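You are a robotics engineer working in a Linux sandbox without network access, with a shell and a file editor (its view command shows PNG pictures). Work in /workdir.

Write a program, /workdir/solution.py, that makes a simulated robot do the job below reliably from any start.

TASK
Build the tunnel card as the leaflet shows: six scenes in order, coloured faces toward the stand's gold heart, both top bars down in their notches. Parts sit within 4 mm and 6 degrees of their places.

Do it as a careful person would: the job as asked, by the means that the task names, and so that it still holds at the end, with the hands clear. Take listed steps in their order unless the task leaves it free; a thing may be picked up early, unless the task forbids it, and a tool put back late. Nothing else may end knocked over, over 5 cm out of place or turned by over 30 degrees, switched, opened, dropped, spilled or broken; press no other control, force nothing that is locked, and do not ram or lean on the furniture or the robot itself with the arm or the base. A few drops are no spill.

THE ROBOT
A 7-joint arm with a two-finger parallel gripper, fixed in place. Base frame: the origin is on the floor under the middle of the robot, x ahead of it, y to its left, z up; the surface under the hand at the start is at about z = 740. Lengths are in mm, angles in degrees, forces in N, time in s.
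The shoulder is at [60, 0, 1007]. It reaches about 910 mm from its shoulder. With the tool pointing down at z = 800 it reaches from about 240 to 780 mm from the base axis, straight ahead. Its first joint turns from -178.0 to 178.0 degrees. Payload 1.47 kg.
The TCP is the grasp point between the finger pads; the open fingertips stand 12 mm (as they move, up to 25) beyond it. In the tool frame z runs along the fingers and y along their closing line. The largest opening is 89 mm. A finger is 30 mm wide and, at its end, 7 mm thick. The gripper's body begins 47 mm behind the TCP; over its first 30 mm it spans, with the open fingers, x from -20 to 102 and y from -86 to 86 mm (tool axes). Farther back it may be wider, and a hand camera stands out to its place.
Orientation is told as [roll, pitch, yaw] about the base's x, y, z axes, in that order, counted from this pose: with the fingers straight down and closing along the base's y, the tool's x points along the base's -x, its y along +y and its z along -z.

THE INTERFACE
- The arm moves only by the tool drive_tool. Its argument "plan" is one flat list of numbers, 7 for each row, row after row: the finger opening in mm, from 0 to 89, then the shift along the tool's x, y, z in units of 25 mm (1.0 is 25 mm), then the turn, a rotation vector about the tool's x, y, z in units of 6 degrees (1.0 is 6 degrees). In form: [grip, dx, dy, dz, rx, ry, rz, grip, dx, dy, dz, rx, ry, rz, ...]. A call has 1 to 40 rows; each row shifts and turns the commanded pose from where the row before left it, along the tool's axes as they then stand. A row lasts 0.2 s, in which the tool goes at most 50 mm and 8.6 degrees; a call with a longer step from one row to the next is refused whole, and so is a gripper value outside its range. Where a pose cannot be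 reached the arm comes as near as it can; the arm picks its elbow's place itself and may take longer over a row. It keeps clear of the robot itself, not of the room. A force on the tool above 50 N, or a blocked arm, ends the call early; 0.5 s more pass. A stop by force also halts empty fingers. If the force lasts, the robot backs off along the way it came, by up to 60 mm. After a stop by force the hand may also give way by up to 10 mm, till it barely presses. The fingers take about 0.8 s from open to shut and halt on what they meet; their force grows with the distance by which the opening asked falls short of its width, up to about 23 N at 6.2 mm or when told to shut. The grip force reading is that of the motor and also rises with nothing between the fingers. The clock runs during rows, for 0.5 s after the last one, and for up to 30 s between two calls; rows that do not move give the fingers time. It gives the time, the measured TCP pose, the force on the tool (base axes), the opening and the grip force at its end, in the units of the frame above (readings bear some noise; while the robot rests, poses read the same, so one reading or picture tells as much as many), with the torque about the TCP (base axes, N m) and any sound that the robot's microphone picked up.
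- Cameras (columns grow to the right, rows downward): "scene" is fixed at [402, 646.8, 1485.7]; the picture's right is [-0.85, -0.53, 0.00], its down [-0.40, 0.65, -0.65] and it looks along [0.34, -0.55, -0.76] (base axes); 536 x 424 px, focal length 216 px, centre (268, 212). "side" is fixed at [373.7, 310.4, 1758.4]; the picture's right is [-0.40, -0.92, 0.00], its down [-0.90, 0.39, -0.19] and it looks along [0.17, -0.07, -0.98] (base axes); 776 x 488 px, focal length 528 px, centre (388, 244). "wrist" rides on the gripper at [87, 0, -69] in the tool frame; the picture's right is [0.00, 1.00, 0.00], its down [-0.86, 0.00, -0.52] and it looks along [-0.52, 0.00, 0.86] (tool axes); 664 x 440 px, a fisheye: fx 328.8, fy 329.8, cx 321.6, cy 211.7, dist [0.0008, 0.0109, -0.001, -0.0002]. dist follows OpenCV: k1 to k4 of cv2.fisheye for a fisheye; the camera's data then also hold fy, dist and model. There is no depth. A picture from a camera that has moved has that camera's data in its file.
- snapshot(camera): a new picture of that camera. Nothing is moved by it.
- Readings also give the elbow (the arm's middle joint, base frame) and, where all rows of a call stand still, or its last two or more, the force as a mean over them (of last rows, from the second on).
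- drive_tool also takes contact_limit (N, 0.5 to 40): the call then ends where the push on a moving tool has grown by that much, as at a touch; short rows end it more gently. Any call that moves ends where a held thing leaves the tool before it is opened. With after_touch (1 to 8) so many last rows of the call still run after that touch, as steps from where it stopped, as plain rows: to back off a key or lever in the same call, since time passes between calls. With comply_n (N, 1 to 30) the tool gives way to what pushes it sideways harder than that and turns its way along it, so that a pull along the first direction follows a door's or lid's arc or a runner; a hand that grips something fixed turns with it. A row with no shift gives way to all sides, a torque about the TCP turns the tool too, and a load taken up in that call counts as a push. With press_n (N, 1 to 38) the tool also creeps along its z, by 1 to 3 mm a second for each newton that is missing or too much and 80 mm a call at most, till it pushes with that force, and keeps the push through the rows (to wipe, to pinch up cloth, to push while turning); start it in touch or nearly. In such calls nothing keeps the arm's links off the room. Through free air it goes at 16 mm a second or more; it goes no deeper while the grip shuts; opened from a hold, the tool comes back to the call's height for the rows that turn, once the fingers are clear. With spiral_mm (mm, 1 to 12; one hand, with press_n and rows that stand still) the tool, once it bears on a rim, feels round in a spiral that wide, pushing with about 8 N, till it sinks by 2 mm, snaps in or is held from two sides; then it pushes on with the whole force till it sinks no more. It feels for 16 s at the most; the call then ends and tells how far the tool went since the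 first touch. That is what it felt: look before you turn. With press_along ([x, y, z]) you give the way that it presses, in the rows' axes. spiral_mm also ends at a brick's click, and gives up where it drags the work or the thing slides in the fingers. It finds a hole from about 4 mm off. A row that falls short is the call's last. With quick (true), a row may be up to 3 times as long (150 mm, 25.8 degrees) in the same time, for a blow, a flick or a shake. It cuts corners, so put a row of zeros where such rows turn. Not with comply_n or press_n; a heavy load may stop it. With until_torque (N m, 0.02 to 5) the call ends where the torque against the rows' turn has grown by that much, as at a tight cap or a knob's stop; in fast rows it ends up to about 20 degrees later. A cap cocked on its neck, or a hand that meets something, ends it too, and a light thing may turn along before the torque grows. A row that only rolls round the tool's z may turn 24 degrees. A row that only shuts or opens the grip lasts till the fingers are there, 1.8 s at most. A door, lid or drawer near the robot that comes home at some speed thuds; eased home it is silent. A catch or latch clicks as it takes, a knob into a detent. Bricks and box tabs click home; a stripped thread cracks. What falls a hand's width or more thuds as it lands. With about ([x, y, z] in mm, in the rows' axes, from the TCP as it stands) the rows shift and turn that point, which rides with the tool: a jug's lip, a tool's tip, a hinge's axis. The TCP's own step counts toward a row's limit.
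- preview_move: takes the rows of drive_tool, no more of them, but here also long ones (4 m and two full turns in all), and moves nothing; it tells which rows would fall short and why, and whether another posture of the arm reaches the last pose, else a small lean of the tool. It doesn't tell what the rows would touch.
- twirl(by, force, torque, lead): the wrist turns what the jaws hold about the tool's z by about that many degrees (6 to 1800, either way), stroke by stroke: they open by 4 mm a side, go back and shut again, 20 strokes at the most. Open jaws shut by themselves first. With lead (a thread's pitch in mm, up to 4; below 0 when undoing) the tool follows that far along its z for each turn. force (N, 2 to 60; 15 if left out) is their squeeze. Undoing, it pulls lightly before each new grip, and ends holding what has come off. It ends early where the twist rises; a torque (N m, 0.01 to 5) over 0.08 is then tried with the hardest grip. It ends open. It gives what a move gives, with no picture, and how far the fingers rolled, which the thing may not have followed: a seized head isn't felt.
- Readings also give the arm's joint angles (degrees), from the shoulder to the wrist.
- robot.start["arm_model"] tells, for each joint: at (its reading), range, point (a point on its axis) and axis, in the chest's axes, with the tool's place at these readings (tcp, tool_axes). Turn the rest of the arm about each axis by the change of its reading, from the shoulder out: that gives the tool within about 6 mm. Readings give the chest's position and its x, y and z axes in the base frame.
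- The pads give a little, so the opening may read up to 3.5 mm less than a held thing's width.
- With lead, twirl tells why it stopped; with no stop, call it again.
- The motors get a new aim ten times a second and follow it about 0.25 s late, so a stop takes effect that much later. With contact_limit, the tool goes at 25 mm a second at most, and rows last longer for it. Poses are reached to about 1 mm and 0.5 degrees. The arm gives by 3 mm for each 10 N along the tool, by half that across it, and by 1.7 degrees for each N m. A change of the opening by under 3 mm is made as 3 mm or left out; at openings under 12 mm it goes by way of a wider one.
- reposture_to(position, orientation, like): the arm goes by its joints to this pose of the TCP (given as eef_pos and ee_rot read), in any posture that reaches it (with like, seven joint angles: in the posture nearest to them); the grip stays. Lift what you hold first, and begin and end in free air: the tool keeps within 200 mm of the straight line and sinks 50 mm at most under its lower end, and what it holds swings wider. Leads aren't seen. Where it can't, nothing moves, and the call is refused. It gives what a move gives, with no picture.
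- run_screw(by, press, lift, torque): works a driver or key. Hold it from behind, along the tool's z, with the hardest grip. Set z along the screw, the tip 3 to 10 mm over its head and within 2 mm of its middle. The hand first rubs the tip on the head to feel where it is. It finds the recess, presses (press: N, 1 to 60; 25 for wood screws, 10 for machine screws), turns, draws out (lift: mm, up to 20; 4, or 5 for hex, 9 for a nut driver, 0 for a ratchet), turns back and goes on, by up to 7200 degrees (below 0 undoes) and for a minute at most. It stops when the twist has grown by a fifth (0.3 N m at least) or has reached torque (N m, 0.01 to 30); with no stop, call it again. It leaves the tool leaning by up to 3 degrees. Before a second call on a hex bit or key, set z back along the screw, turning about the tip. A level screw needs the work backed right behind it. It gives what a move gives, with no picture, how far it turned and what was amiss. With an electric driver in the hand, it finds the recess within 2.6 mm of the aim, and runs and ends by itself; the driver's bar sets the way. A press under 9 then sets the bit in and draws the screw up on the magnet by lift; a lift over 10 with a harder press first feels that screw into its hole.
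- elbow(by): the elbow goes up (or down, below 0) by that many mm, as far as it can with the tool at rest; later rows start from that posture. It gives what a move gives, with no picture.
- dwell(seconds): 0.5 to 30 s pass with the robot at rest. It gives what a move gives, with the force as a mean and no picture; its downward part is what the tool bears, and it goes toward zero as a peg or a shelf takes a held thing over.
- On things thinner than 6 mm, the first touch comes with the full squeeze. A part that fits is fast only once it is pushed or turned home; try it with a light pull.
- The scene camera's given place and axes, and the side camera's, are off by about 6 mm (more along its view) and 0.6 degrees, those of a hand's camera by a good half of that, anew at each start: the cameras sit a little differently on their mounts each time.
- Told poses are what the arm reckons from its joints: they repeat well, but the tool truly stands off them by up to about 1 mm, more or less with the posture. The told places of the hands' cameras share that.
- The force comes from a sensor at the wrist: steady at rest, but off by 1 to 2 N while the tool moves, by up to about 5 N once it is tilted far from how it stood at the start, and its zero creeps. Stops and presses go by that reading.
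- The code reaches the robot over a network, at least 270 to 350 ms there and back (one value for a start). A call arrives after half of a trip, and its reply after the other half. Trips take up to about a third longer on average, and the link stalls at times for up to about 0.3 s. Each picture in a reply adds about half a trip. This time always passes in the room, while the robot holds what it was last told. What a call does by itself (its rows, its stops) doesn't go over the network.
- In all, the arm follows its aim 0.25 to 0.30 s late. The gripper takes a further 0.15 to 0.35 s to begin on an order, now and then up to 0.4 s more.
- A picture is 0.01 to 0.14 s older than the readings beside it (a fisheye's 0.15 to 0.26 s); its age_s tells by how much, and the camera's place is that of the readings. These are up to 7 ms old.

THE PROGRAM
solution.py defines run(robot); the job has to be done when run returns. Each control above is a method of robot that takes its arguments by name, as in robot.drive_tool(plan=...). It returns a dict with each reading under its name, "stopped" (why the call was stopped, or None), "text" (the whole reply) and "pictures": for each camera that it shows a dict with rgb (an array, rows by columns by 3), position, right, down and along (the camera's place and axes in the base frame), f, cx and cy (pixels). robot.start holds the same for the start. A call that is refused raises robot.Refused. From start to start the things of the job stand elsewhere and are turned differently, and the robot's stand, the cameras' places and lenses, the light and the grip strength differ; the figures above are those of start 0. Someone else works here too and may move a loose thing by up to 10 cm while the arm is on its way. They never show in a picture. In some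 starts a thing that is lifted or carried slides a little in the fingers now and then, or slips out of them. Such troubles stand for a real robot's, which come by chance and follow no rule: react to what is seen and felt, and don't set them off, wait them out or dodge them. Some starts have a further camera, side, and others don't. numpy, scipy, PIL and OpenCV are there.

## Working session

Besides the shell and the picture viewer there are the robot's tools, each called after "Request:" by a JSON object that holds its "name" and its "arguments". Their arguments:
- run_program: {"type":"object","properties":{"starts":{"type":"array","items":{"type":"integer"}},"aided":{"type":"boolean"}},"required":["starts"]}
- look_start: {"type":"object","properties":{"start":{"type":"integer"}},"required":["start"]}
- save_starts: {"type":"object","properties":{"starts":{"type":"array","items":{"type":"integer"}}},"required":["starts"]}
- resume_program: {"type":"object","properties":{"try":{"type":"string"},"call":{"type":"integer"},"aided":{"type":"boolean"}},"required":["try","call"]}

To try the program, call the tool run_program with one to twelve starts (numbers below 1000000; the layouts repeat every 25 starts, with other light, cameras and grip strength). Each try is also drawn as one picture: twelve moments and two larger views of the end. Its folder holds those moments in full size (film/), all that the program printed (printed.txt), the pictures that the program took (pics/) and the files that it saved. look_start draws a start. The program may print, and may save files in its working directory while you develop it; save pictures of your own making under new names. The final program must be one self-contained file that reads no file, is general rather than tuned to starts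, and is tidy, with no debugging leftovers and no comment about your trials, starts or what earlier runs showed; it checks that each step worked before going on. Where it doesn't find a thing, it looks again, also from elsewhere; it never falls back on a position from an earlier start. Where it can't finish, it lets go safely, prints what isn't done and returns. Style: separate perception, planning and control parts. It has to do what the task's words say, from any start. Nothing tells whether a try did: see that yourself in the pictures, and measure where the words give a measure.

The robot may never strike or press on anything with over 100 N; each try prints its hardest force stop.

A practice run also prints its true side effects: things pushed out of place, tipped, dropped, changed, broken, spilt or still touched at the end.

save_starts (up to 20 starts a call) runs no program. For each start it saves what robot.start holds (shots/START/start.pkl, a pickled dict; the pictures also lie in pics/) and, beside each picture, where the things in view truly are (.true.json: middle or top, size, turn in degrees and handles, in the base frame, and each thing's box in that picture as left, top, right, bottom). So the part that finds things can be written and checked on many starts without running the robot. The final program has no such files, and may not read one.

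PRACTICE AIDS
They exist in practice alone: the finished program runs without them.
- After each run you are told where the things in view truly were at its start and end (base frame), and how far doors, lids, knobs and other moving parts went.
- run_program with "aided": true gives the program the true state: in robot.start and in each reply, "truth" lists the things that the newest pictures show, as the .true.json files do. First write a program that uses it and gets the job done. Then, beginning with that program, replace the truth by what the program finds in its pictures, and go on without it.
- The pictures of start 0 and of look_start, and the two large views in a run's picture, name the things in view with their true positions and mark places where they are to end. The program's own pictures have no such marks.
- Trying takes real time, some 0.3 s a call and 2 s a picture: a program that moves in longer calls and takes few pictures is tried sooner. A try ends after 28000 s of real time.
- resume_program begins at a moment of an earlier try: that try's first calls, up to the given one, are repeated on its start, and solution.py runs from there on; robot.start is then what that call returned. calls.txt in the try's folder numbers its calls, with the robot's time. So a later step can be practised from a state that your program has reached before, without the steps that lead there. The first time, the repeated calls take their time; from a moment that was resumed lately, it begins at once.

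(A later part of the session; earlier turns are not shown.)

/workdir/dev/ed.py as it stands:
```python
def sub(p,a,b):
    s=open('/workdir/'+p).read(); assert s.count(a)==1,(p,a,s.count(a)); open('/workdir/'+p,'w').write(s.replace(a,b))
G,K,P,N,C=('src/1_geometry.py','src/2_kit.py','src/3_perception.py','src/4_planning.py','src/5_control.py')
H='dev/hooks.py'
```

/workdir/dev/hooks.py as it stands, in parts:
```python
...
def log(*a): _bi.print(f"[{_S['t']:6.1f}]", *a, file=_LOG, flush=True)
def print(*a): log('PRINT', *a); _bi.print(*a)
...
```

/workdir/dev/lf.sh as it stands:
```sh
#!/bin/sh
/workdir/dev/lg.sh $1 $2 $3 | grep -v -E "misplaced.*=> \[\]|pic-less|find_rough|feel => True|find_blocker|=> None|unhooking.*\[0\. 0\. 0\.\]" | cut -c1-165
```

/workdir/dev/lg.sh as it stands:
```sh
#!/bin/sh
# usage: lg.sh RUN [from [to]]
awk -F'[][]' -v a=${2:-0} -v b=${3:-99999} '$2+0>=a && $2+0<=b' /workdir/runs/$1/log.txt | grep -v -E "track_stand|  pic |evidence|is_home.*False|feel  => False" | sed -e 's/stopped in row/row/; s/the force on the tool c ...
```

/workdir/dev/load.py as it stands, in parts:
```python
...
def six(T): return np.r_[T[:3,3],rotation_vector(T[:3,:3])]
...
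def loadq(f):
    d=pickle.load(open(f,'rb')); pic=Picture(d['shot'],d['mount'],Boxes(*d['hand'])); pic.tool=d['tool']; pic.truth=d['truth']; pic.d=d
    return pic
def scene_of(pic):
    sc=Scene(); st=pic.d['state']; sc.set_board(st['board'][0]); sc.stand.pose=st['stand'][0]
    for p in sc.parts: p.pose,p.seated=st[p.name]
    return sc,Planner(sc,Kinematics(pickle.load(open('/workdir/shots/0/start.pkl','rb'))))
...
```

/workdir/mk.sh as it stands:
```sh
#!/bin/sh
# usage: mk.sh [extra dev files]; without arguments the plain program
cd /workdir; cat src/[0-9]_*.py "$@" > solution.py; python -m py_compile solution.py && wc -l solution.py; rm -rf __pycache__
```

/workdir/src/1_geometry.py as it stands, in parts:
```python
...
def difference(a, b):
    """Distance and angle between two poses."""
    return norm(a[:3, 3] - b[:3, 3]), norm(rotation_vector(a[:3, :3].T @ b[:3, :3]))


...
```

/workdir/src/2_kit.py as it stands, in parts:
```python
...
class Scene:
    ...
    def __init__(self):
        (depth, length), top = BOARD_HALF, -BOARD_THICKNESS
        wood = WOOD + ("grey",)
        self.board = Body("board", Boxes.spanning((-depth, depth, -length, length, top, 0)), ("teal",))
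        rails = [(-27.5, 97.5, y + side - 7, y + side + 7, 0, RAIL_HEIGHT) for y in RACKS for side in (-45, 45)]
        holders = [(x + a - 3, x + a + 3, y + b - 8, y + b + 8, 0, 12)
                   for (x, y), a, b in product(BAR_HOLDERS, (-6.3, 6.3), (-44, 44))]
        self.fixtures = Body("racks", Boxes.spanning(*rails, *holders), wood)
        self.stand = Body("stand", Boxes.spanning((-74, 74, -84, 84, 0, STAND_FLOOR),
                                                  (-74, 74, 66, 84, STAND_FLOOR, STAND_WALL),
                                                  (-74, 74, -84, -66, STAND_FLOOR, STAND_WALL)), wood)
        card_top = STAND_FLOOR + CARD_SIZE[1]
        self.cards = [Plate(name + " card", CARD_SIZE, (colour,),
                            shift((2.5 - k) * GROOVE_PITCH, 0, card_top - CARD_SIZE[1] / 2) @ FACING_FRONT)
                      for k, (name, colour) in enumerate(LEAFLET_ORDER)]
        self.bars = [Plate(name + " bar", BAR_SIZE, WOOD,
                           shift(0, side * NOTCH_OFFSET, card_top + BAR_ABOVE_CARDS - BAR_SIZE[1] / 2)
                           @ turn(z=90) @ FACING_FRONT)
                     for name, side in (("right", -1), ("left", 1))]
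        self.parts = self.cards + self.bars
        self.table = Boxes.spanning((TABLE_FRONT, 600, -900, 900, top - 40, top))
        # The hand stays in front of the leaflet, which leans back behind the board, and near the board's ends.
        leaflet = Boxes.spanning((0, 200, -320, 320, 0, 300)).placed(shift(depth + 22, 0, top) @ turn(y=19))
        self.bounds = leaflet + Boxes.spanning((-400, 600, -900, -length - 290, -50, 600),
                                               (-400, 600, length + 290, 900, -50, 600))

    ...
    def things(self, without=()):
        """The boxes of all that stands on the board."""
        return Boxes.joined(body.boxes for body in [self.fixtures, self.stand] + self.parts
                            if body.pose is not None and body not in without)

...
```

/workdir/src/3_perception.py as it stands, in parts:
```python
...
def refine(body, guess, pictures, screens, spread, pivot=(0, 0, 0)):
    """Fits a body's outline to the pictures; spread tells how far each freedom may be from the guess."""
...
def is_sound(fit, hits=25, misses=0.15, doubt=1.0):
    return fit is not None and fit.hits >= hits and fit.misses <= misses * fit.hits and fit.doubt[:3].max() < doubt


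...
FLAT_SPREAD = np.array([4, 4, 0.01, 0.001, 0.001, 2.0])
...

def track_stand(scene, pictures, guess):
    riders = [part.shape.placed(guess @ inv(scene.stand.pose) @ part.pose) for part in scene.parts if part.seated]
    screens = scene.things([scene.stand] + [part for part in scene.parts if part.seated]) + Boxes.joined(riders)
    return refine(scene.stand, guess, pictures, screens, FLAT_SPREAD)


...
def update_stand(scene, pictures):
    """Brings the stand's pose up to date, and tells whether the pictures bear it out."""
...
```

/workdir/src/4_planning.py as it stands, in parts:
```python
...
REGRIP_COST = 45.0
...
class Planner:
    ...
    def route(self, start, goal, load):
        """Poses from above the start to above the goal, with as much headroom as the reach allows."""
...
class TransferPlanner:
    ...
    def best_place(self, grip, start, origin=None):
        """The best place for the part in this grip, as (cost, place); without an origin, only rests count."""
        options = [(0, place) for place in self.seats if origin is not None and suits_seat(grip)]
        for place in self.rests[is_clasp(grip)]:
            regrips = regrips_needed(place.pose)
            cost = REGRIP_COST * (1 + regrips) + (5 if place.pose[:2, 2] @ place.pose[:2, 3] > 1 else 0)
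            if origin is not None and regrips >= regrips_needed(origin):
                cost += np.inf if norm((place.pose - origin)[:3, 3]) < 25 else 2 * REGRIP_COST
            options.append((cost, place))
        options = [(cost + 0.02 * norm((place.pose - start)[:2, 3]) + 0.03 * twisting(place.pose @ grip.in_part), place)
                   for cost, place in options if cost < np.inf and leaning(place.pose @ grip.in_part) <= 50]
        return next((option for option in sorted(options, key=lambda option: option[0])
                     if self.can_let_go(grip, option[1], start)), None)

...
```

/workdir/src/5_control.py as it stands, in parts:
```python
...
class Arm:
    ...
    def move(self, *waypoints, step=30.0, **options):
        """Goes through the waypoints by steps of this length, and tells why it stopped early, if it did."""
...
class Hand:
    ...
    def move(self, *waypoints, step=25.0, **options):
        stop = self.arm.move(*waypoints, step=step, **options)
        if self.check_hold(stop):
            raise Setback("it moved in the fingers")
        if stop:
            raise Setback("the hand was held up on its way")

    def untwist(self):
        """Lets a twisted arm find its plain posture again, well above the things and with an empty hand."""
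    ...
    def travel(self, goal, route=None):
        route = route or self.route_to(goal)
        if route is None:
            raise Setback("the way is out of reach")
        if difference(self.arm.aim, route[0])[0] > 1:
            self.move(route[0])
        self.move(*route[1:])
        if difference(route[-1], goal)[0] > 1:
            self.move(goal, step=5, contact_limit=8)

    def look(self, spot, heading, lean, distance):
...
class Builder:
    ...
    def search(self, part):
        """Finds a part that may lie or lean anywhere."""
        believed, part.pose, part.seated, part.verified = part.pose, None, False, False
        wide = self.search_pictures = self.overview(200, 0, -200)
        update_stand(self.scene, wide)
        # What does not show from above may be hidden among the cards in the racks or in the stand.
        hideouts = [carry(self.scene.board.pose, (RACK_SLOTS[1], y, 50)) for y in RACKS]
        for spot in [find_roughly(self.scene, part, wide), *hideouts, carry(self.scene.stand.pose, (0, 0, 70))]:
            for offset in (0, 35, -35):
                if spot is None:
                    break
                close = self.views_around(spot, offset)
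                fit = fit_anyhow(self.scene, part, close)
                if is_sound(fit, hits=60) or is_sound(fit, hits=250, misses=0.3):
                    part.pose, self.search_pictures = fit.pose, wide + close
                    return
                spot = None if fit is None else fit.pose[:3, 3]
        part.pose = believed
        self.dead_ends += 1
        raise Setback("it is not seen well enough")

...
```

View /workdir/pics/b.png

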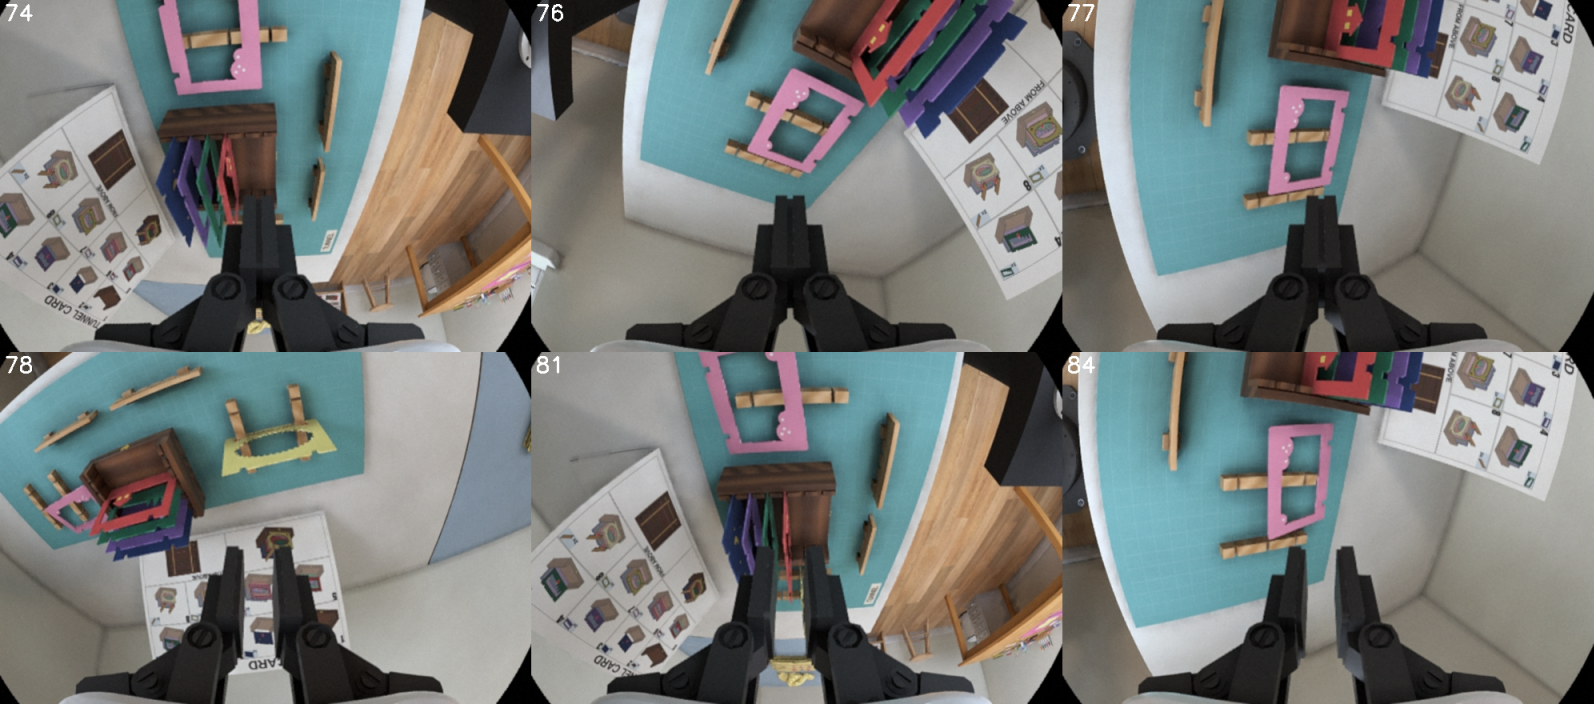

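View /workdir/pics/a.png

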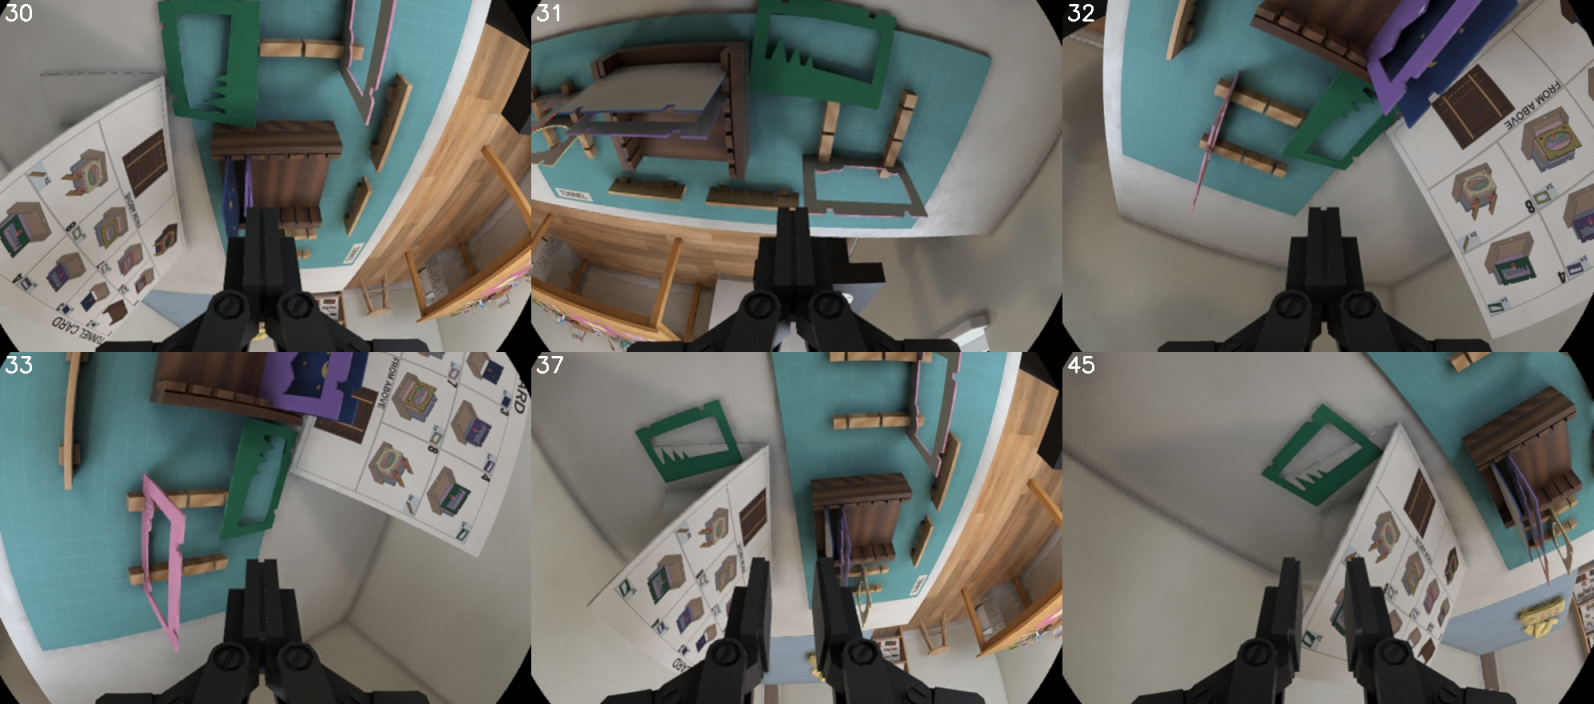

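```bash
cd /workdir && cat > dev/scoops.py <<'E'
import glob,re,collections,sys
T=collections.defaultdict(list)
for d in sorted(glob.glob('/workdir/runs/0[23]*_*')):
    if int(d.split('/')[-1][:3])<int(sys.argv[1]): continue
    try: L=open(d+'/log.txt').read().splitlines()
    except: continue
    for i,l in enumerate(L):
        m=re.search(r'choose_transfer\s+(\w+) (\w+).* => T\(depth (\d+) open (\d+) scoop (\d+)',l)
        if m and (int(m[5])>0 or int(m[3])<22):
            out='ok'
            for k in L[i+1:]:
                if 'choose_transfer' in k or 'fit_anyhow' in k or 'fit_standing' in k: break
                if 'PRINT' in k and 'forced' not in k: out=k.split(': ')[-1][:22]; break
                if 'forced' in k: out='ok'; break
            T[(m[2],int(m[5]),int(m[3]))].append((out,d.split('/')[-1][:3]+'/'+d.split('start')[1]))
for k in sorted(T):
    c=collections.Counter(o for o,_ in T[k]); print(k,dict(c),sorted({r for o,r in T[k] if o!='ok' and 'go into' not in o}))
E
python dev/scoops.py 24; dev/lf.sh 031_start141 100 400 | head -20;  dev/lf.sh 031_start140 1000 2600 | grep -v -E "held_pose|fit_standing|is_home|stop" | cut -c1-130 | head -50
```

```text
('bar', 0, 5) {'ok': 3} []
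('bar', 10, 5) {'the fingers did not ge': 1, 'ok': 2} ['030/130']
('bar', 15, 5) {'ok': 2, 'it slipped out of the ': 1, 'the hand was held up o': 1} ['029/126', '029/130']
('bar', 45, 11) {'ok': 9} []
('bar', 45, 16) {'ok': 1} []
('card', 0, 9) {'the fingers did not ge': 2, 'ok': 3} ['024/111']
('card', 15, 9) {'ok': 3, 'it slipped out of the ': 1} ['026/120']
('card', 15, 14) {'ok': 2} []
('card', 15, 22) {'ok': 2} []
('card', 30, 9) {'ok': 2, 'it does not go into it': 2, 'the fingers met someth': 1} ['031/142']
('card', 30, 14) {'ok': 3, 'it does not go into it': 3, 'it slipped out of the ': 1} ['031/142']
('card', 30, 22) {'the fingers met someth': 4, 'it sits askew in the f': 1, 'ok': 3, 'it slipped out of the ': 2, 'the way is out of reac': 1, 'it does not go into it': 3} ['024/111', '031/142']
('card', 45, 9) {'ok': 4, 'the way is out of reac': 1, 'it slipped out of the ': 1, 'it does not go into it': 4, 'the fingers met someth': 7, 'the fingers did not ge': 1} ['031/142', '031/146']
('card', 45, 14) {'ok': 2, 'it does not go into it': 3, 'the fingers met someth': 1} ['031/142']
('card', 45, 22) {'ok': 6, 'it slipped out of the ': 1, 'the fingers met someth': 2} ['026/119', '031/142']
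[ 143.5] fit_anyhow sky card [p15,p16,p17,p18] => Fit([633.1 247.8 776.6 -33.7 33.1 -84.8] hits 425 miss 34 doubt 0.14) (7.7s)
[ 143.5] choose_transfer sky card => T(depth 9 open 20 scoop 0 at [-11.2 -63.7] pick [ 586.3 258.5 819.9 -109.8 -36.8 49.1] -> hover 40 [ 506.3 65. 820.9 -127.2 0.1 
[ 185.7] grasp width 2.0
[ 192.9] held_pose p20 => [[632.8 247.1 905.3 -33.6 33.1 -84.9],0.1] 
[ 216.0] stop [506.7 129.4 832. 89.7 0.1 44.8] row 23: touch [-0.6, -1.1, 0.8] w 2.0
[ 271.6] fit_anyhow sky card [p24,p25,p26,p27] => Fit([ 504.8 65. 824.4 128.9 0.3 -125.5] hits 297 miss 21 doubt 0.52) (6.9s)
[ 271.6] choose_transfer sky card => T(depth 26 open 13 scoop 0 at [15. 51.5] pick [505.3 13.5 809.3 91.1 -0.7 -60.1] -> hover 44 [587. 289.9 823.4 69.2 -69.4 -69.4]
[ 293.8] stop [504. -17.3 843.7 91.4 -0.4 -59.3] row 24: the arm was blocked (forearm on something outside); [1.5, 0.1, 1.8] w 12.8
[ 293.8] grasp width 12.8
[ 293.8] PRINT sky card: the hand was held up on its way
[ 349.4] fit_anyhow sky card [p31,p32,p33,p34] => Fit([ 504.8 65. 824.6 128.9 0.3 -125.5] hits 303 miss 15 doubt 0.52) (2.7s)
[ 349.4] choose_transfer sky card => T(depth 30 open 13 scoop 0 at [ 2.6 48. ] pick [505. 16.9 822. 91.1 -0.7 -60.1] -> hover 44 [587. 289.8 823.4 69.2 -69.4 -69.4])
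[ 374.4] grasp width 2.0
[1024.8] fit_anyhow window card [p86,p87,p88,p89] => Fit([506.6 566.9 821.5 -0.1 -90.1 -0. ] hits 440 miss 4 doubt 0.17) (2.8s)
[1024.8] choose_transfer window card => T(depth 34 open 20 scoop 0 at [ 63.1 -16.5] pick [506.4 550.4 884.6 89.9 -0.2 -14.9] -> ho
[1062.7] grasp width 1.9
[1145.2] fit_anyhow window card [p95,p96,p97,p98] => Fit([462.1 565.7 821.8 0.1 -90.1 -0. ] hits 427 miss 3 doubt 0.16) (3.1s)
[1145.2] choose_transfer window card => T(depth 34 open 20 scoop 0 at [ 65.5 -12.4] pick [462. 553.2 887.3 90.1 -0. -45.1] -> hove
[1182.5] grasp width 1.9
[1264.0] fit_anyhow window card [p104,p105,p106,p107] => Fit([506.3 565.4 821.8 0. -90.5 -0. ] hits 441 miss 4 doubt 0.17) (3.1s)
[1264.0] choose_transfer window card => T(depth 34 open 20 scoop 0 at [ 65.5 -12.4] pick [505.8 553. 887.3 90.2 -0.4 -45. ] -> hov
[1306.6] grasp width 1.9
[1388.2] fit_anyhow window card [p113,p114,p115,p116] => Fit([462.8 566.4 822.1 0.1 -89.1 -0. ] hits 427 miss 4 doubt 0.15) (3.2s)
[1388.2] choose_transfer window card => T(depth 34 open 20 scoop 0 at [64.1 -5.9] pick [463.8 560.4 886.2 -90.2 0.8 -30.1] -> hove
[1431.5] grasp width 1.9
[1519.7] fit_anyhow window card [p121,p122,p123,p124] => Fit([506.6 565.3 821.6 0.1 -90.2 0.1] hits 441 miss 5 doubt 0.18) (3.3s)
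[1519.7] choose_transfer window card => T(depth 34 open 20 scoop 0 at [64.1 -5.9] pick [506.4 559.4 885.6 -89.8 -0.1 -30. ] -> hov
[1558.5] grasp width 1.9
[1649.6] fit_anyhow window card [p129,p130,p131,p132] => Fit([551.2 565.8 821.6 0. -90.1 0.1] hits 417 miss 3 doubt 0.16) (2.8s)
[1649.6] choose_transfer window card => T(depth 34 open 20 scoop 0 at [64.1 -5.9] pick [551.1 559.9 885.7 90.1 -0.1 -30. ] -> hove
[1683.9] grasp width 1.9
[1765.3] fit_anyhow window card [p138,p139,p140,p141] => Fit([506.8 566.3 821.6 0.1 -90.3 0. ] hits 436 miss 4 doubt 0.18) (2.8s)
[1765.3] choose_transfer window card => T(depth 34 open 20 scoop 0 at [64.1 4.6] pick [506.5 570.9 885.7 90.1 -0.2 -30. ] -> hover
[1805.3] grasp width 1.9
[1884.8] fit_anyhow window card [p147,p148,p149,p150] => Fit([461.8 566.1 821.9 0. -90.2 0.2] hits 442 miss 6 doubt 0.15) (2.7s)
[1884.8] choose_transfer window card => T(depth 34 open 20 scoop 0 at [ 19.4 -46. ] pick [461.9 520.2 841.4 90.2 -0. -44.9] -> hov
[1924.8] grasp width 1.9
[2010.8] fit_anyhow window card [p155,p156,p157,p158] => Fit([506.4 565.8 821.6 -0.1 -90.1 -0. ] hits 441 miss 5 doubt 0.17) (2.7s
[2010.8] choose_transfer window card => T(depth 34 open 20 scoop 0 at [ 19.4 -46. ] pick [506.3 519.8 841.1 90. -0.2 -45. ] -> hov
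[2046.6] grasp width 1.9
[2123.6] fit_anyhow window card [p163,p164,p165,p166] => Fit([462. 565.5 822. 0.2 -90.1 0.1] hits 439 miss 6 doubt 0.16) (3.3s)
[2123.6] choose_transfer window card => T(depth 34 open 20 scoop 0 at [63.1 2.4] pick [461.9 567.9 885.1 90.2 -0. -15. ] -> hover 
[2161.8] grasp width 1.9
[2248.4] fit_anyhow window card [p172,p173,p174,p175] => Fit([462.9 115.6 821. -0. -89.7 -0.2] hits 389 miss 2 doubt 0.25) (2.6s)
[2248.4] choose_transfer window card => T(depth 34 open 20 scoop 0 at [65.5 46. ] pick [463.4 161.4 886.6 90. 0.4 44.9] -> hover 4
[2271.0] grasp width 1.9
[2328.2] choose_transfer right bar => T(depth 22 open 24 scoop 0 at [ 0. 19.1] pick [387.6 252.5 784.2 90.1 0. -0. ] -> hover 42 [
[2346.7] grasp width 6.0
[2358.0] fit_held_bar p182 right bar => [ 534.5 292.3 922. 3.2 -126. -126.2] 
[2361.6] fit_held_bar p183 right bar => [ 531.4 291.8 915.5 3.2 -125.9 -126.2] 
[2394.9] choose_transfer left bar => T(depth 22 open 24 scoop 0 at [ 0. 19.1] pick [387. 428.3 784.1 90.2 0. -0. ] -> hover 42 [ 5
[2416.9] grasp width 6.0
[2426.5] PRINT forced drop left bar [433.9 412.8 953.5 60.8 0. 0.1]
[2433.6] PRINT left bar: it slipped out of the fingers
[2486.5] fit_anyhow left bar [p190,p191,p192,p193] => Fit([424.4 416.5 765.6 79. 52. 51.9] hits 222 miss 1 doubt 0.16) (2.3s)
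[2486.5] choose_transfer left bar => T(depth 22 open 24 scoop 0 at [-70.2 18.2] pick [396.7 352. 783.7 66.8 -17.8 -41.4] -> hover 
[2511.4] grasp width 6.0
[2522.0] fit_held_bar p194 left bar => [527.5 381.9 939.1 89.8 5.6 -1.4] 
[2527.8] fit_held_bar p195 left bar => [529.2 381.7 939.9 90.2 1.9 2. ] 
[2532.0] fit_held_bar p196 left bar => [528.7 381.6 915.9 89.8 1.5 2.3] 
[2569.1] PRINT The tunnel card is built.
```

```bash
cd /workdir && awk '$1>265 && $1<385' runs/031_start141/elbow.txt | cut -c1-150 | awk 'NR<9 || NR>30'; grep -l "arm was blocked" runs/0[23]*/log.txt; cat runs/03[01]*/elbow.txt runs/02[69]*/elbow.txt | awk '{if($10<m||m==0){m=$10;l=$0}} END{print l}'; ls runs/031_start141/film | head -20
```

```text
266.3 472.8 125.4 1037.8 114.7 -6.2 13.5 52.0 22.9 1304.0 -3.1 -11.0 25.4 117.2 -10.7 72.4 -89.6
267.9 472.9 124.9 1037.5 114.7 -6.4 13.5 61.0 0.9 1304.9 23.9 -10.0 0.5 117.2 -15.5 73.2 -85.7
270.3 409.9 71.4 1023.5 100.0 -28.6 -4.7 -105.8 -68.0 1245.2 20.2 -47.0 -7.3 156.4 -11.4 41.8 -79.5
271.6 410.0 71.5 1023.5 100.0 -28.6 -4.6 -105.1 -68.0 1244.9 20.2 -47.0 -7.3 156.4 -11.4 41.8 -79.5
287.4 505.0 -18.7 953.1 90.9 -0.6 -60.1 111.0 -182.0 1237.1 90.3 -35.1 -107.8 117.2 25.3 71.8 -118.6
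293.8 504.0 -17.3 843.7 91.4 -0.4 -59.3 151.9 -201.1 1206.9 103.2 -41.6 -123.5 119.5 23.4 61.9 -127.9
295.9 504.0 -17.0 950.4 91.5 -0.4 -59.3 119.0 -161.0 1250.8 93.8 -30.0 -112.6 117.1 29.6 73.6 -122.6
299.3 503.8 -17.8 950.4 91.7 -0.4 -59.5 170.2 -57.0 1278.2 -27.2 14.4 -0.2 114.4 50.1 89.2 -138.1
375.7 505.1 16.1 822.0 91.2 -0.7 -60.0 273.2 40.8 1211.1 21.6 39.9 -50.5 117.0 74.1 98.6 -158.4
378.1 505.3 16.1 846.7 91.3 -0.5 -60.0 260.0 38.9 1224.1 22.7 36.2 -52.0 117.3 71.9 98.8 -155.9
380.1 504.8 17.1 938.6 91.3 -0.5 -60.0 207.9 31.0 1263.0 29.2 24.3 -59.7 116.7 65.7 100.7 -145.7
381.6 504.5 16.9 953.2 91.3 -0.5 -60.0 200.0 27.9 1268.1 29.9 22.2 -60.3 116.3 64.5 100.8 -143.8
runs/020_start15/log.txt
runs/031_start141/log.txt
1734.3 288.8 531.5 770.7 45.5 -42.6 42.1 101.1 292.2 1050.0 80.4 71.6 9.3 49.1 -51.0 105.1 49.1
00_0s.png
01_40s.png
02_82s.png
03_104s.png
04_165s.png
05_234s.png
06_333s.png
07_473s.png
08_648s.png
09_762s.png
10_893s.png
11_1052s.png
```

View /workdir/runs/031_start141/film.png

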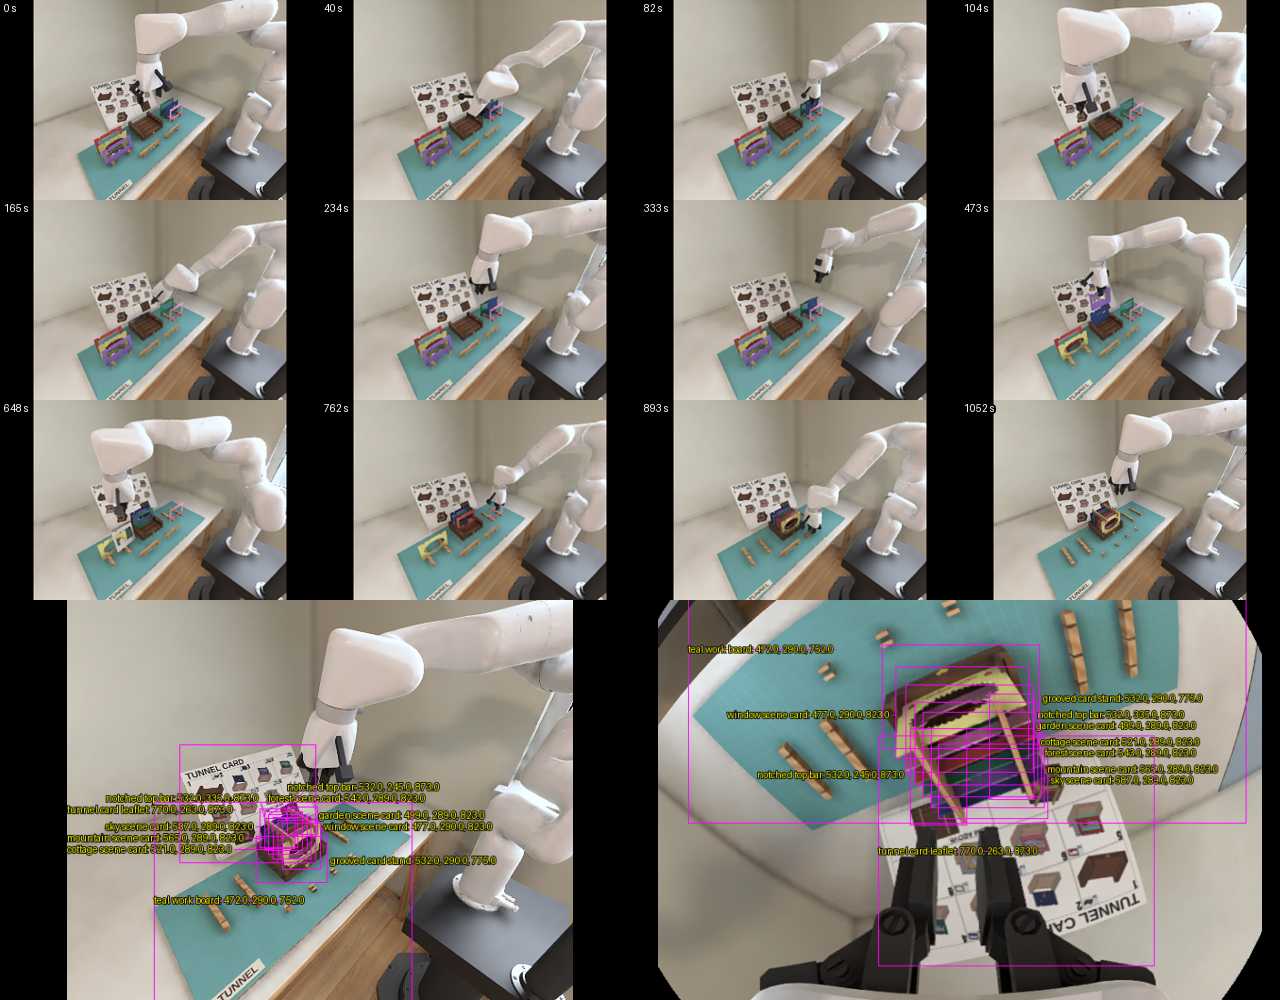

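```bash
cd /workdir/dev && cat > t27.py <<'E'
exec(open('load.py').read())
import re
def board_fit(sc,pics):
    pose=sc.board.pose
    for _ in range(2):
        fit=refine(sc.board,pose,pics,sc.things(),FLAT_SPREAD); pose=fit.pose
    return fit
for d in sorted(glob.glob('../runs/031_*'))+['../runs/029_start129']:
    seen=0
    for l in open(d+'/log.txt'):
        m=re.search(r'find_roughly.*\[([p\d,]+)\]',l)
        if m and seen<(6 if '142' in d else 2):
            seen+=1
            pics=[loadq('%s/p%03d.pkl'%(d,int(n[1:]))) for n in m[1].split(',')]
            sc,pl=scene_of(pics[-1]); f=board_fit(sc,pics)
            print(d[8:],m[1],six(inv(sc.board.pose)@f.pose)[[0,1,5]],f.hits,f.misses,f.doubt[[0,1,5]])
E
python t27.py
```

```text
031_start136 p19,p20,p21 [-0.41  0.38  0.03] 229 1 [0.24 0.16 0.05]
031_start136 p57,p58,p59 [-0.41  0.32  0.03] 303 0 [0.18 0.15 0.04]
031_start137 p19,p20,p21 [-0.44  0.13  0.05] 241 1 [0.19 0.18 0.05]
031_start137 p34,p35,p36 [-0.31  0.09  0.04] 274 3 [0.19 0.18 0.05]
031_start138 p19,p20,p21 [-0.23  0.29  0.03] 233 1 [0.21 0.18 0.06]
031_start138 p50,p51,p52 [-0.33  0.27  0.03] 298 7 [0.17 0.17 0.04]
031_start139 p12,p13,p14 [-0.18  0.22  0.04] 264 18 [0.19 0.18 0.05]
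031_start139 p61,p62,p63 [-0.45  0.34  0.04] 332 0 [0.16 0.17 0.04]
031_start140 p49,p50,p51 [-0.47  0.31  0.04] 294 7 [0.2  0.16 0.04]
031_start140 p56,p57,p58 [-0.48  0.38  0.04] 294 5 [0.19 0.16 0.04]
031_start141 p12,p13,p14 [-0.43  0.25  0.08] 253 2 [0.22 0.17 0.05]
031_start141 p21,p22,p23 [-0.53  0.41  0.06] 245 12 [0.21 0.17 0.05]
031_start142 p19,p20,p21 [-0.23  0.04  0.03] 223 5 [0.23 0.17 0.06]
031_start142 p36,p37,p38 [-0.36  0.05 -0.  ] 261 3 [0.22 0.17 0.05]
031_start142 p43,p44,p45 [-0.18  0.16 -0.01] 259 4 [0.22 0.17 0.05]
031_start142 p50,p51,p52 [-0.25  0.15  0.  ] 260 4 [0.22 0.17 0.05]
031_start142 p71,p72,p73 [0.01 0.11 0.  ] 297 1 [0.18 0.17 0.04]
031_start142 p78,p79,p80 [-15.42  -2.11  -1.75] 266 2 [0.18 0.17 0.04]
031_start143 p19,p20,p21 [-0.23  0.22  0.04] 230 2 [0.22 0.17 0.06]
031_start143 p37,p38,p39 [-0.32  0.43  0.04] 251 2 [0.23 0.17 0.06]
031_start144 p12,p13,p14 [-0.54  0.39  0.12] 238 18 [0.2  0.17 0.05]
031_start144 p47,p48,p49 [-0.48  0.15  0.12] 298 6 [0.17 0.17 0.04]
031_start145 p12,p13,p14 [-0.36  0.42  0.01] 252 19 [0.19 0.17 0.05]
031_start145 p48,p49,p50 [-0.34  0.25 -0.  ] 284 14 [0.17 0.17 0.04]
031_start146 p27,p28,p29 [-0.6   0.4   0.09] 243 5 [0.23 0.16 0.06]
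031_start146 p34,p35,p36 [-0.74  0.15  0.07] 268 1 [0.22 0.17 0.05]
031_start147 p19,p20,p21 [-0.41  0.17  0.05] 224 11 [0.27 0.16 0.06]
031_start147 p50,p51,p52 [-0.21  0.13  0.05] 302 3 [0.19 0.16 0.04]
029_start129 p56,p57,p58 [-0.33  0.64  0.05] 313 0 [0.17 0.18 0.04]
029_start129 p63,p64,p65 [-4.23  0.61  0.53] 288 0 [0.18 0.18 0.04]
```

```bash
cd /workdir && cat > /tmp/e.py <<'E'
exec(open('dev/ed.py').read())
sub(P,'''def track_stand(scene''','''def update_board(scene, pictures):
    """Follows the board if it has been pushed; all that stands on it goes along."""
    fit = refine(scene.board, scene.board.pose, pictures, scene.things(), FLAT_SPREAD)
    if difference(fit.pose, scene.board.pose)[0] > 1.5:
        fit = refine(scene.board, fit.pose, pictures, scene.things(), FLAT_SPREAD)
        if is_sound(fit, hits=100, doubt=0.4):
            push = fit.pose @ inv(scene.board.pose)
            for body in [scene.board, scene.fixtures, scene.stand] + scene.parts:
                body.pose = None if body.pose is None else push @ body.pose


def track_stand(scene''')
sub(C,'''        update_stand(self.scene, wide)
        # What''','''        update_board(self.scene, wide)
        update_stand(self.scene, wide)
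        # What''')
sub(K,'''(-400, 600, -900, -length - 290, -50, 600)''','''(-400, 600, -900, -length - 150, -50, 600)''')
sub(C,'''        if difference(route[-1], goal)[0] > 1:
            self.move(goal''','''        if difference(route[-1], goal)[0] > 1:
            self.untwist()
            self.move(goal''')
sub(N,'''                cost += np.inf if norm((place.pose - origin)[:3, 3]) < 25 else 2 * REGRIP_COST
''','''                # Where the part gets no nearer to its seat, it should at least offer other grips.
                distance, angle = difference(place.pose, origin)
                cost += np.inf if distance < 25 else (3 if distance < 150 and angle < 20 else 2) * REGRIP_COST
''')
E
python /tmp/e.py; cat dev/t21.py; for f in runs/02[469]*/log.txt runs/031*/log.txt; do case $f in *142*) continue;; esac; grep -H -E "choose_transfer.*card.*scoop [1-9]" $f | sed -e 's/runs.//; s/.log.txt.*T(/ /; s/pick.*//'; done
```

```text
exec(open('load.py').read())
def case(run,n,k,v):
    pic=loadq(f'../runs/{run}/p{n:03d}.pkl'); sc,pl=scene_of(pic); part=sc.parts[k]; part.pose=motion(np.array(v,float)); return sc,pl,part
sc,pl,part=case('026_start116',32,1,[552.4,443.9,824.7,23.3,-57.7,-0.4]); t=time.time(); print(unhooking(sc,part),time.time()-t)
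for t in islice(TransferPlanner(pl,part).transfers(part.pose),2): print(tell(t))
sc,pl,part=case('026_start119',40,1,[510.2,463.7,818.6,-0.3,88.8,0.3])
for t in islice(TransferPlanner(pl,part).transfers(part.pose),3): print(tell(t), six(t.place.pose))
for v in ([488.4,463.6,766.7,2.5,166.7,1.3],[479.3,463.4,761.8,0.7,169.3,-0.3],[467.2,463.3,760.5,-1.7,170.8,-0.7],[418.7,452.2,748.6,-1.7,180,0]):
    part.pose=motion(np.array(v,float)); t=time.time()
    for poses in islice(drags(pl,part),2): print(v[:3],stance(poses[0]).round(0),len(poses),poses[-1][:3,3].round(0),round(time.time()-t,1))
024_start111 depth 22 open 22 scoop 30 at [ 0.  55.3] 
024_start111 depth 22 open 22 scoop 30 at [ 0.  55.3] 
024_start111 depth 22 open 22 scoop 30 at [ 0.7 55.2] 
024_start111 depth 22 open 22 scoop 30 at [-0.7 55.2] 
024_start111 depth 22 open 22 scoop 30 at [ 0.7 55.2] 
026_start112 depth 22 open 32 scoop 45 at [26.7 55.2] 
026_start113 depth 14 open 24 scoop 45 at [-2.8 63. ] 
026_start114 depth 22 open 15 scoop 15 at [ 74.4 -53.9] 
026_start116 depth 22 open 32 scoop 45 at [43.2 55.3] 
026_start117 depth 9 open 13 scoop 15 at [-14.4  68.3] 
026_start117 depth 22 open 22 scoop 30 at [74.8 -0. ] 
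026_start119 depth 22 open 22 scoop 30 at [ -0.7 -55.2] 
026_start119 depth 22 open 32 scoop 45 at [-74.   46.6] 
026_start119 depth 14 open 17 scoop 30 at [79.7 52.3] 
026_start119 depth 22 open 32 scoop 45 at [ 74.7 -32.2] 
026_start120 depth 9 open 13 scoop 15 at [ 0.  68.3] 
026_start122 depth 9 open 19 scoop 45 at [-21.8  67.8] 
029_start124 depth 9 open 13 scoop 15 at [85.7 -2.6] 
029_start125 depth 14 open 24 scoop 45 at [ 0.  63.3] 
029_start126 depth 9 open 15 scoop 30 at [-25.9  68.3] 
029_start129 depth 9 open 19 scoop 45 at [83.2 63.7] 
029_start131 depth 22 open 32 scoop 45 at [ 0.  55.3] 
029_start131 depth 9 open 19 scoop 45 at [-4.1 67.8] 
029_start133 depth 22 open 15 scoop 15 at [ 74.  -46.6] 
029_start134 depth 14 open 17 scoop 30 at [-79.7  52.3] 
029_start135 depth 14 open 17 scoop 30 at [79.7 60.2] 
031_start136 depth 14 open 13 scoop 15 at [28.7 63. ] 
031_start140 depth 22 open 32 scoop 45 at [ 74.  -54.5] 
031_start143 depth 14 open 13 scoop 15 at [28.7 63. ] 
031_start143 depth 9 open 19 scoop 45 at [ 83.2 -63.7] 
031_start143 depth 9 open 15 scoop 30 at [-87.8 -10.5] 
031_start146 depth 9 open 19 scoop 45 at [ 85.7 -52.5] 
031_start147 depth 9 open 13 scoop 15 at [-25.9  68.3] 
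```

```bash
cd /workdir && ONLY="garden card" python dev/mkresume.py 031_start142 78 && ./mk.sh dev/hooks.py dev/resume.py
```

```text
869.2 ['496 867.9 s drive_tool', '497 869.2 s dwell', '498 869.5 s snapshot', '499 870.1 s preview_move']
1892 solution.py
```

Request:
{"name": "resume_program", "arguments": {"try": "031_start142", "call": 498}}

```text
start 142: the program ran to its end; ended at 1287 s after 216 calls; force stops 0; side effects: none; picture: runs/032_start142/film.png
truly, at the start (base frame, mm): sky scene card middle [559.0, 15.0, 801.0], turned -90.0 degrees; mountain scene card middle [514.0, 465.0, 801.0], turned -90.0 degrees; forest scene card middle [604.0, 15.0, 801.0], turned -90.0 degrees; cottage scene card middle [604.0, 465.0, 801.0], turned -90.0 degrees; garden scene card middle [514.0, 15.0, 801.0], turned -90.0 degrees; window scene card middle [555.0, 465.0, 802.0], turned -90.0 degrees; notched top bar middle [437.0, 328.0, 765.0], turned 0.0 degrees; notched top bar middle [437.0, 152.0, 765.0], turned 0.0 degrees; teal work board middle [522.0, 240.0, 752.0], turned -90.0 degrees; grooved card stand middle [582.0, 240.0, 775.0], turned -90.0 degrees
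truly, at the end (base frame, mm): sky scene card middle [619.0, 234.0, 823.0], turned -92.0 degrees; mountain scene card middle [597.0, 235.0, 823.0], turned -92.0 degrees; forest scene card middle [575.0, 235.0, 823.0], turned -92.0 degrees; cottage scene card middle [553.0, 236.0, 823.0], turned -92.0 degrees; garden scene card middle [531.0, 237.0, 823.0], turned -92.0 degrees; window scene card middle [544.0, 462.0, 801.0], turned -92.0 degrees; notched top bar middle [422.0, 329.0, 765.0], turned -2.0 degrees; notched top bar middle [415.0, 153.0, 765.0], turned -2.0 degrees; grooved card stand middle [564.0, 236.0, 775.0], turned -92.0 degrees; teal work board middle [503.0, 238.0, 752.0], turned -92.0 degrees
garden card: it does not go into its place
Not in its seat: window card, right bar, left bar
```

```bash
cd /workdir && dev/lf.sh 032_start142 | head -30; dev/lf.sh 031_start140 700 1030 | head -20; ONLY="window card" python dev/mkresume.py 031_start140 83 && ./mk.sh dev/hooks.py dev/resume.py
```

```text
[ 913.9] fit_anyhow garden card [p4,p5,p6,p7] => Fit([579.4 55.5 758. -8.2 7.9 -85.9] hits 389 miss 8 doubt 0.16) (2.7s)
[ 913.9] choose_transfer garden card => T(depth 14 open 17 scoop 30 at [ 25.9 -63.3] pick [522.9 25.7 777.7 -86.2 -49.5 -3.4] -> hover 40 [536.1 13. 799.3 -70.1 -68.
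[ 952.2] grasp width 9.2
[ 975.9] stop [537.9 39.6 887.2 87.9 0. 0.4] row 12: touch [0.0, 0.8, 1.2] w 1.9
[ 983.0] stop [536. 39.5 886.9 88.5 0.1 0.4] row 12: touch [-0.2, 0.7, 0.5] w 1.9
[ 992.8] stop [538.2 39.4 886.6 88.4 -0.4 0.4] row 13: touch [0.1, 0.6, 1.0] w 1.9
[1000.4] stop [535.2 39.4 886.7 88.3 0.1 0.1] row 12: touch [0.0, 0.6, 1.0] w 1.9
[1006.6] stop [540. 38.9 886.6 88.3 0.1 0.2] row 13: touch [0.0, 0.7, 1.2] w 1.9
[1015.4] stop [537.4 39.3 886.1 88.3 0. 0.3] row 13: touch [-0.2, 0.9, 1.2] w 1.9
[1017.0] PRINT garden card: it does not go into its place
[1034.3] stop [537.8 39.6 885.7 88.4 -0.2 0.5] row 18: touch [-0.2, 0.5, 0.5] w 1.9
[1045.4] stop [536.9 39.4 886. 88.4 -0.2 0.1] row 17: touch [-0.1, 0.8, 1.1] w 1.9
[1053.9] stop [538.5 39.3 885.4 88.4 -0.2 0.1] row 17: touch [-0.3, 0.6, 1.3] w 1.9
[1065.0] stop [535.2 39.9 885.2 88.4 -0.3 0.3] row 17: touch [-0.3, 0.7, 0.9] w 1.9
[1075.0] stop [540. 39.1 884.9 88.4 0. 0.2] row 18: touch [0.0, 0.6, 1.0] w 1.9
[1086.3] stop [537.7 39.2 884.8 88.4 0. 0.2] row 18: touch [-0.2, 0.5, 1.2] w 1.9
[1091.0] stop [537.8 39.2 884.3 88.3 -0.2 0.3] row 10: touch [-0.1, 0.5, -0.4] w 1.9
[1146.7] fit_anyhow garden card [p11,p12,p13,p14] => Fit([598.3 13. 758.3 8.5 8. 88.1] hits 416 miss 9 doubt 0.15) (2.6s)
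[1146.7] choose_transfer garden card => T(depth 14 open 17 scoop 30 at [ 0. 63.3] pick [540.1 14.6 778.2 -91.8 -49.4 1.3] -> hover 40 [531.4 12.8 799.3 68.3 -70.9 -7
[1182.4] grasp width 8.8
[1213.0] stop [531.5 13.7 863.4 87.7 -0.1 0.4] row 25: touch [-0.1, 1.0, 0.5] w 1.9
[1223.0] fit_standing garden card [p15] => Fit([532.5 15.1 799.9 68. -70.9 -71.2] hits 122 miss 3 doubt 0.46) 
[1223.0] choose_transfer garden card => T(depth 34 open 20 scoop 0 at [ 0. 43.3] pick [532.3 15.1 843.3 87.5 -0. -0.1] -> hover 44 [533.6 237.4 821.3 68.2 -70.9 -70.
[1237.2] grasp width 1.6
[1244.4] held_pose p17 => [[531.1 15.7 939.9 68.3 -71. -70.9],0.1] 
[1250.8] held_pose p18 => [[533.2 238.1 956.5 68.6 -70.8 -71.2],1.5] 
[1257.5] held_pose p19 => [[531.2 238.3 865.4 68.5 -70.8 -71.2],0.3] 
[1264.9] stop [532.1 236.9 871. 88.1 0.1 -0. ] row 23: touch [-0.8, 0.0, 0.7] w 1.9
[1281.2] fit_standing garden card [p20,p21] => Fit([532. 237.9 822.6 67.9 -70.9 -71.1] hits 149 miss 1 doubt 0.99) 
[1281.2] is_home garden card => True 
[ 716.2] stop [507.3 559.7 887.5 90.1 0.2 -30. ] row 25: touch [0.6, -0.9, 1.2] w 1.9
[ 768.1] fit_anyhow window card [p68,p69,p70,p71] => Fit([508.5 565. 821.8 0. -88.7 0. ] hits 436 miss 5 doubt 0.17) (2.9s)
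[ 768.1] choose_transfer window card => T(depth 34 open 20 scoop 0 at [64.1 -5.9] pick [510. 559.1 885.9 89.7 1.2 -30. ] -> hover 40 [462.3 566. 821.2 0. -90. 0. ]) 
[ 801.8] grasp width 1.9
[ 809.4] held_pose p73 => [[508.8 565.6 963.4 0.1 -88.7 -0. ],0.1] 
[ 827.8] stop [462.6 561.2 902.6 90. -0.3 -30.3] row 17: touch [0.5, -0.7, 1.9] w 1.9
[ 839.2] stop [461.7 559.9 886.5 90.1 -0.2 -30.4] row 25: touch [0.7, -0.9, 1.5] w 1.9
[ 895.4] fit_anyhow window card [p77,p78,p79,p80] => Fit([461.4 564.6 822.1 0.1 -90.1 -0.1] hits 438 miss 6 doubt 0.15) (2.8s)
[ 895.4] choose_transfer window card => T(depth 34 open 20 scoop 0 at [ 63.1 -16.5] pick [461.3 548. 885.3 90. -0.1 -15.1] -> hover 40 [507.3 566. 821.2 0. -90. 0. ]
[ 932.7] grasp width 1.9
[ 940.2] held_pose p82 => [[460.8 565.1 963.8 -0. -90.1 -0.2],0.1] 
[ 959.8] stop [508.1 550.4 902. 89.9 -0.1 -15.1] row 17: touch [0.0, -0.7, 1.2] w 1.9
[ 971.2] stop [506.4 550.6 886. 89.9 -0.1 -15.1] row 24: touch [0.0, -0.8, 1.4] w 1.9
[1024.8] fit_anyhow window card [p86,p87,p88,p89] => Fit([506.6 566.9 821.5 -0.1 -90.1 -0. ] hits 440 miss 4 doubt 0.17) (2.8s)
[1024.8] choose_transfer window card => T(depth 34 open 20 scoop 0 at [ 63.1 -16.5] pick [506.4 550.4 884.6 89.9 -0.2 -14.9] -> hover 40 [462.3 566. 821.2 0. -90. 0.
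982.8 ['532 981.5 s drive_tool', '533 982.8 s dwell', '534 983.1 s snapshot', '535 983.7 s preview_move']
1892 solution.py
```

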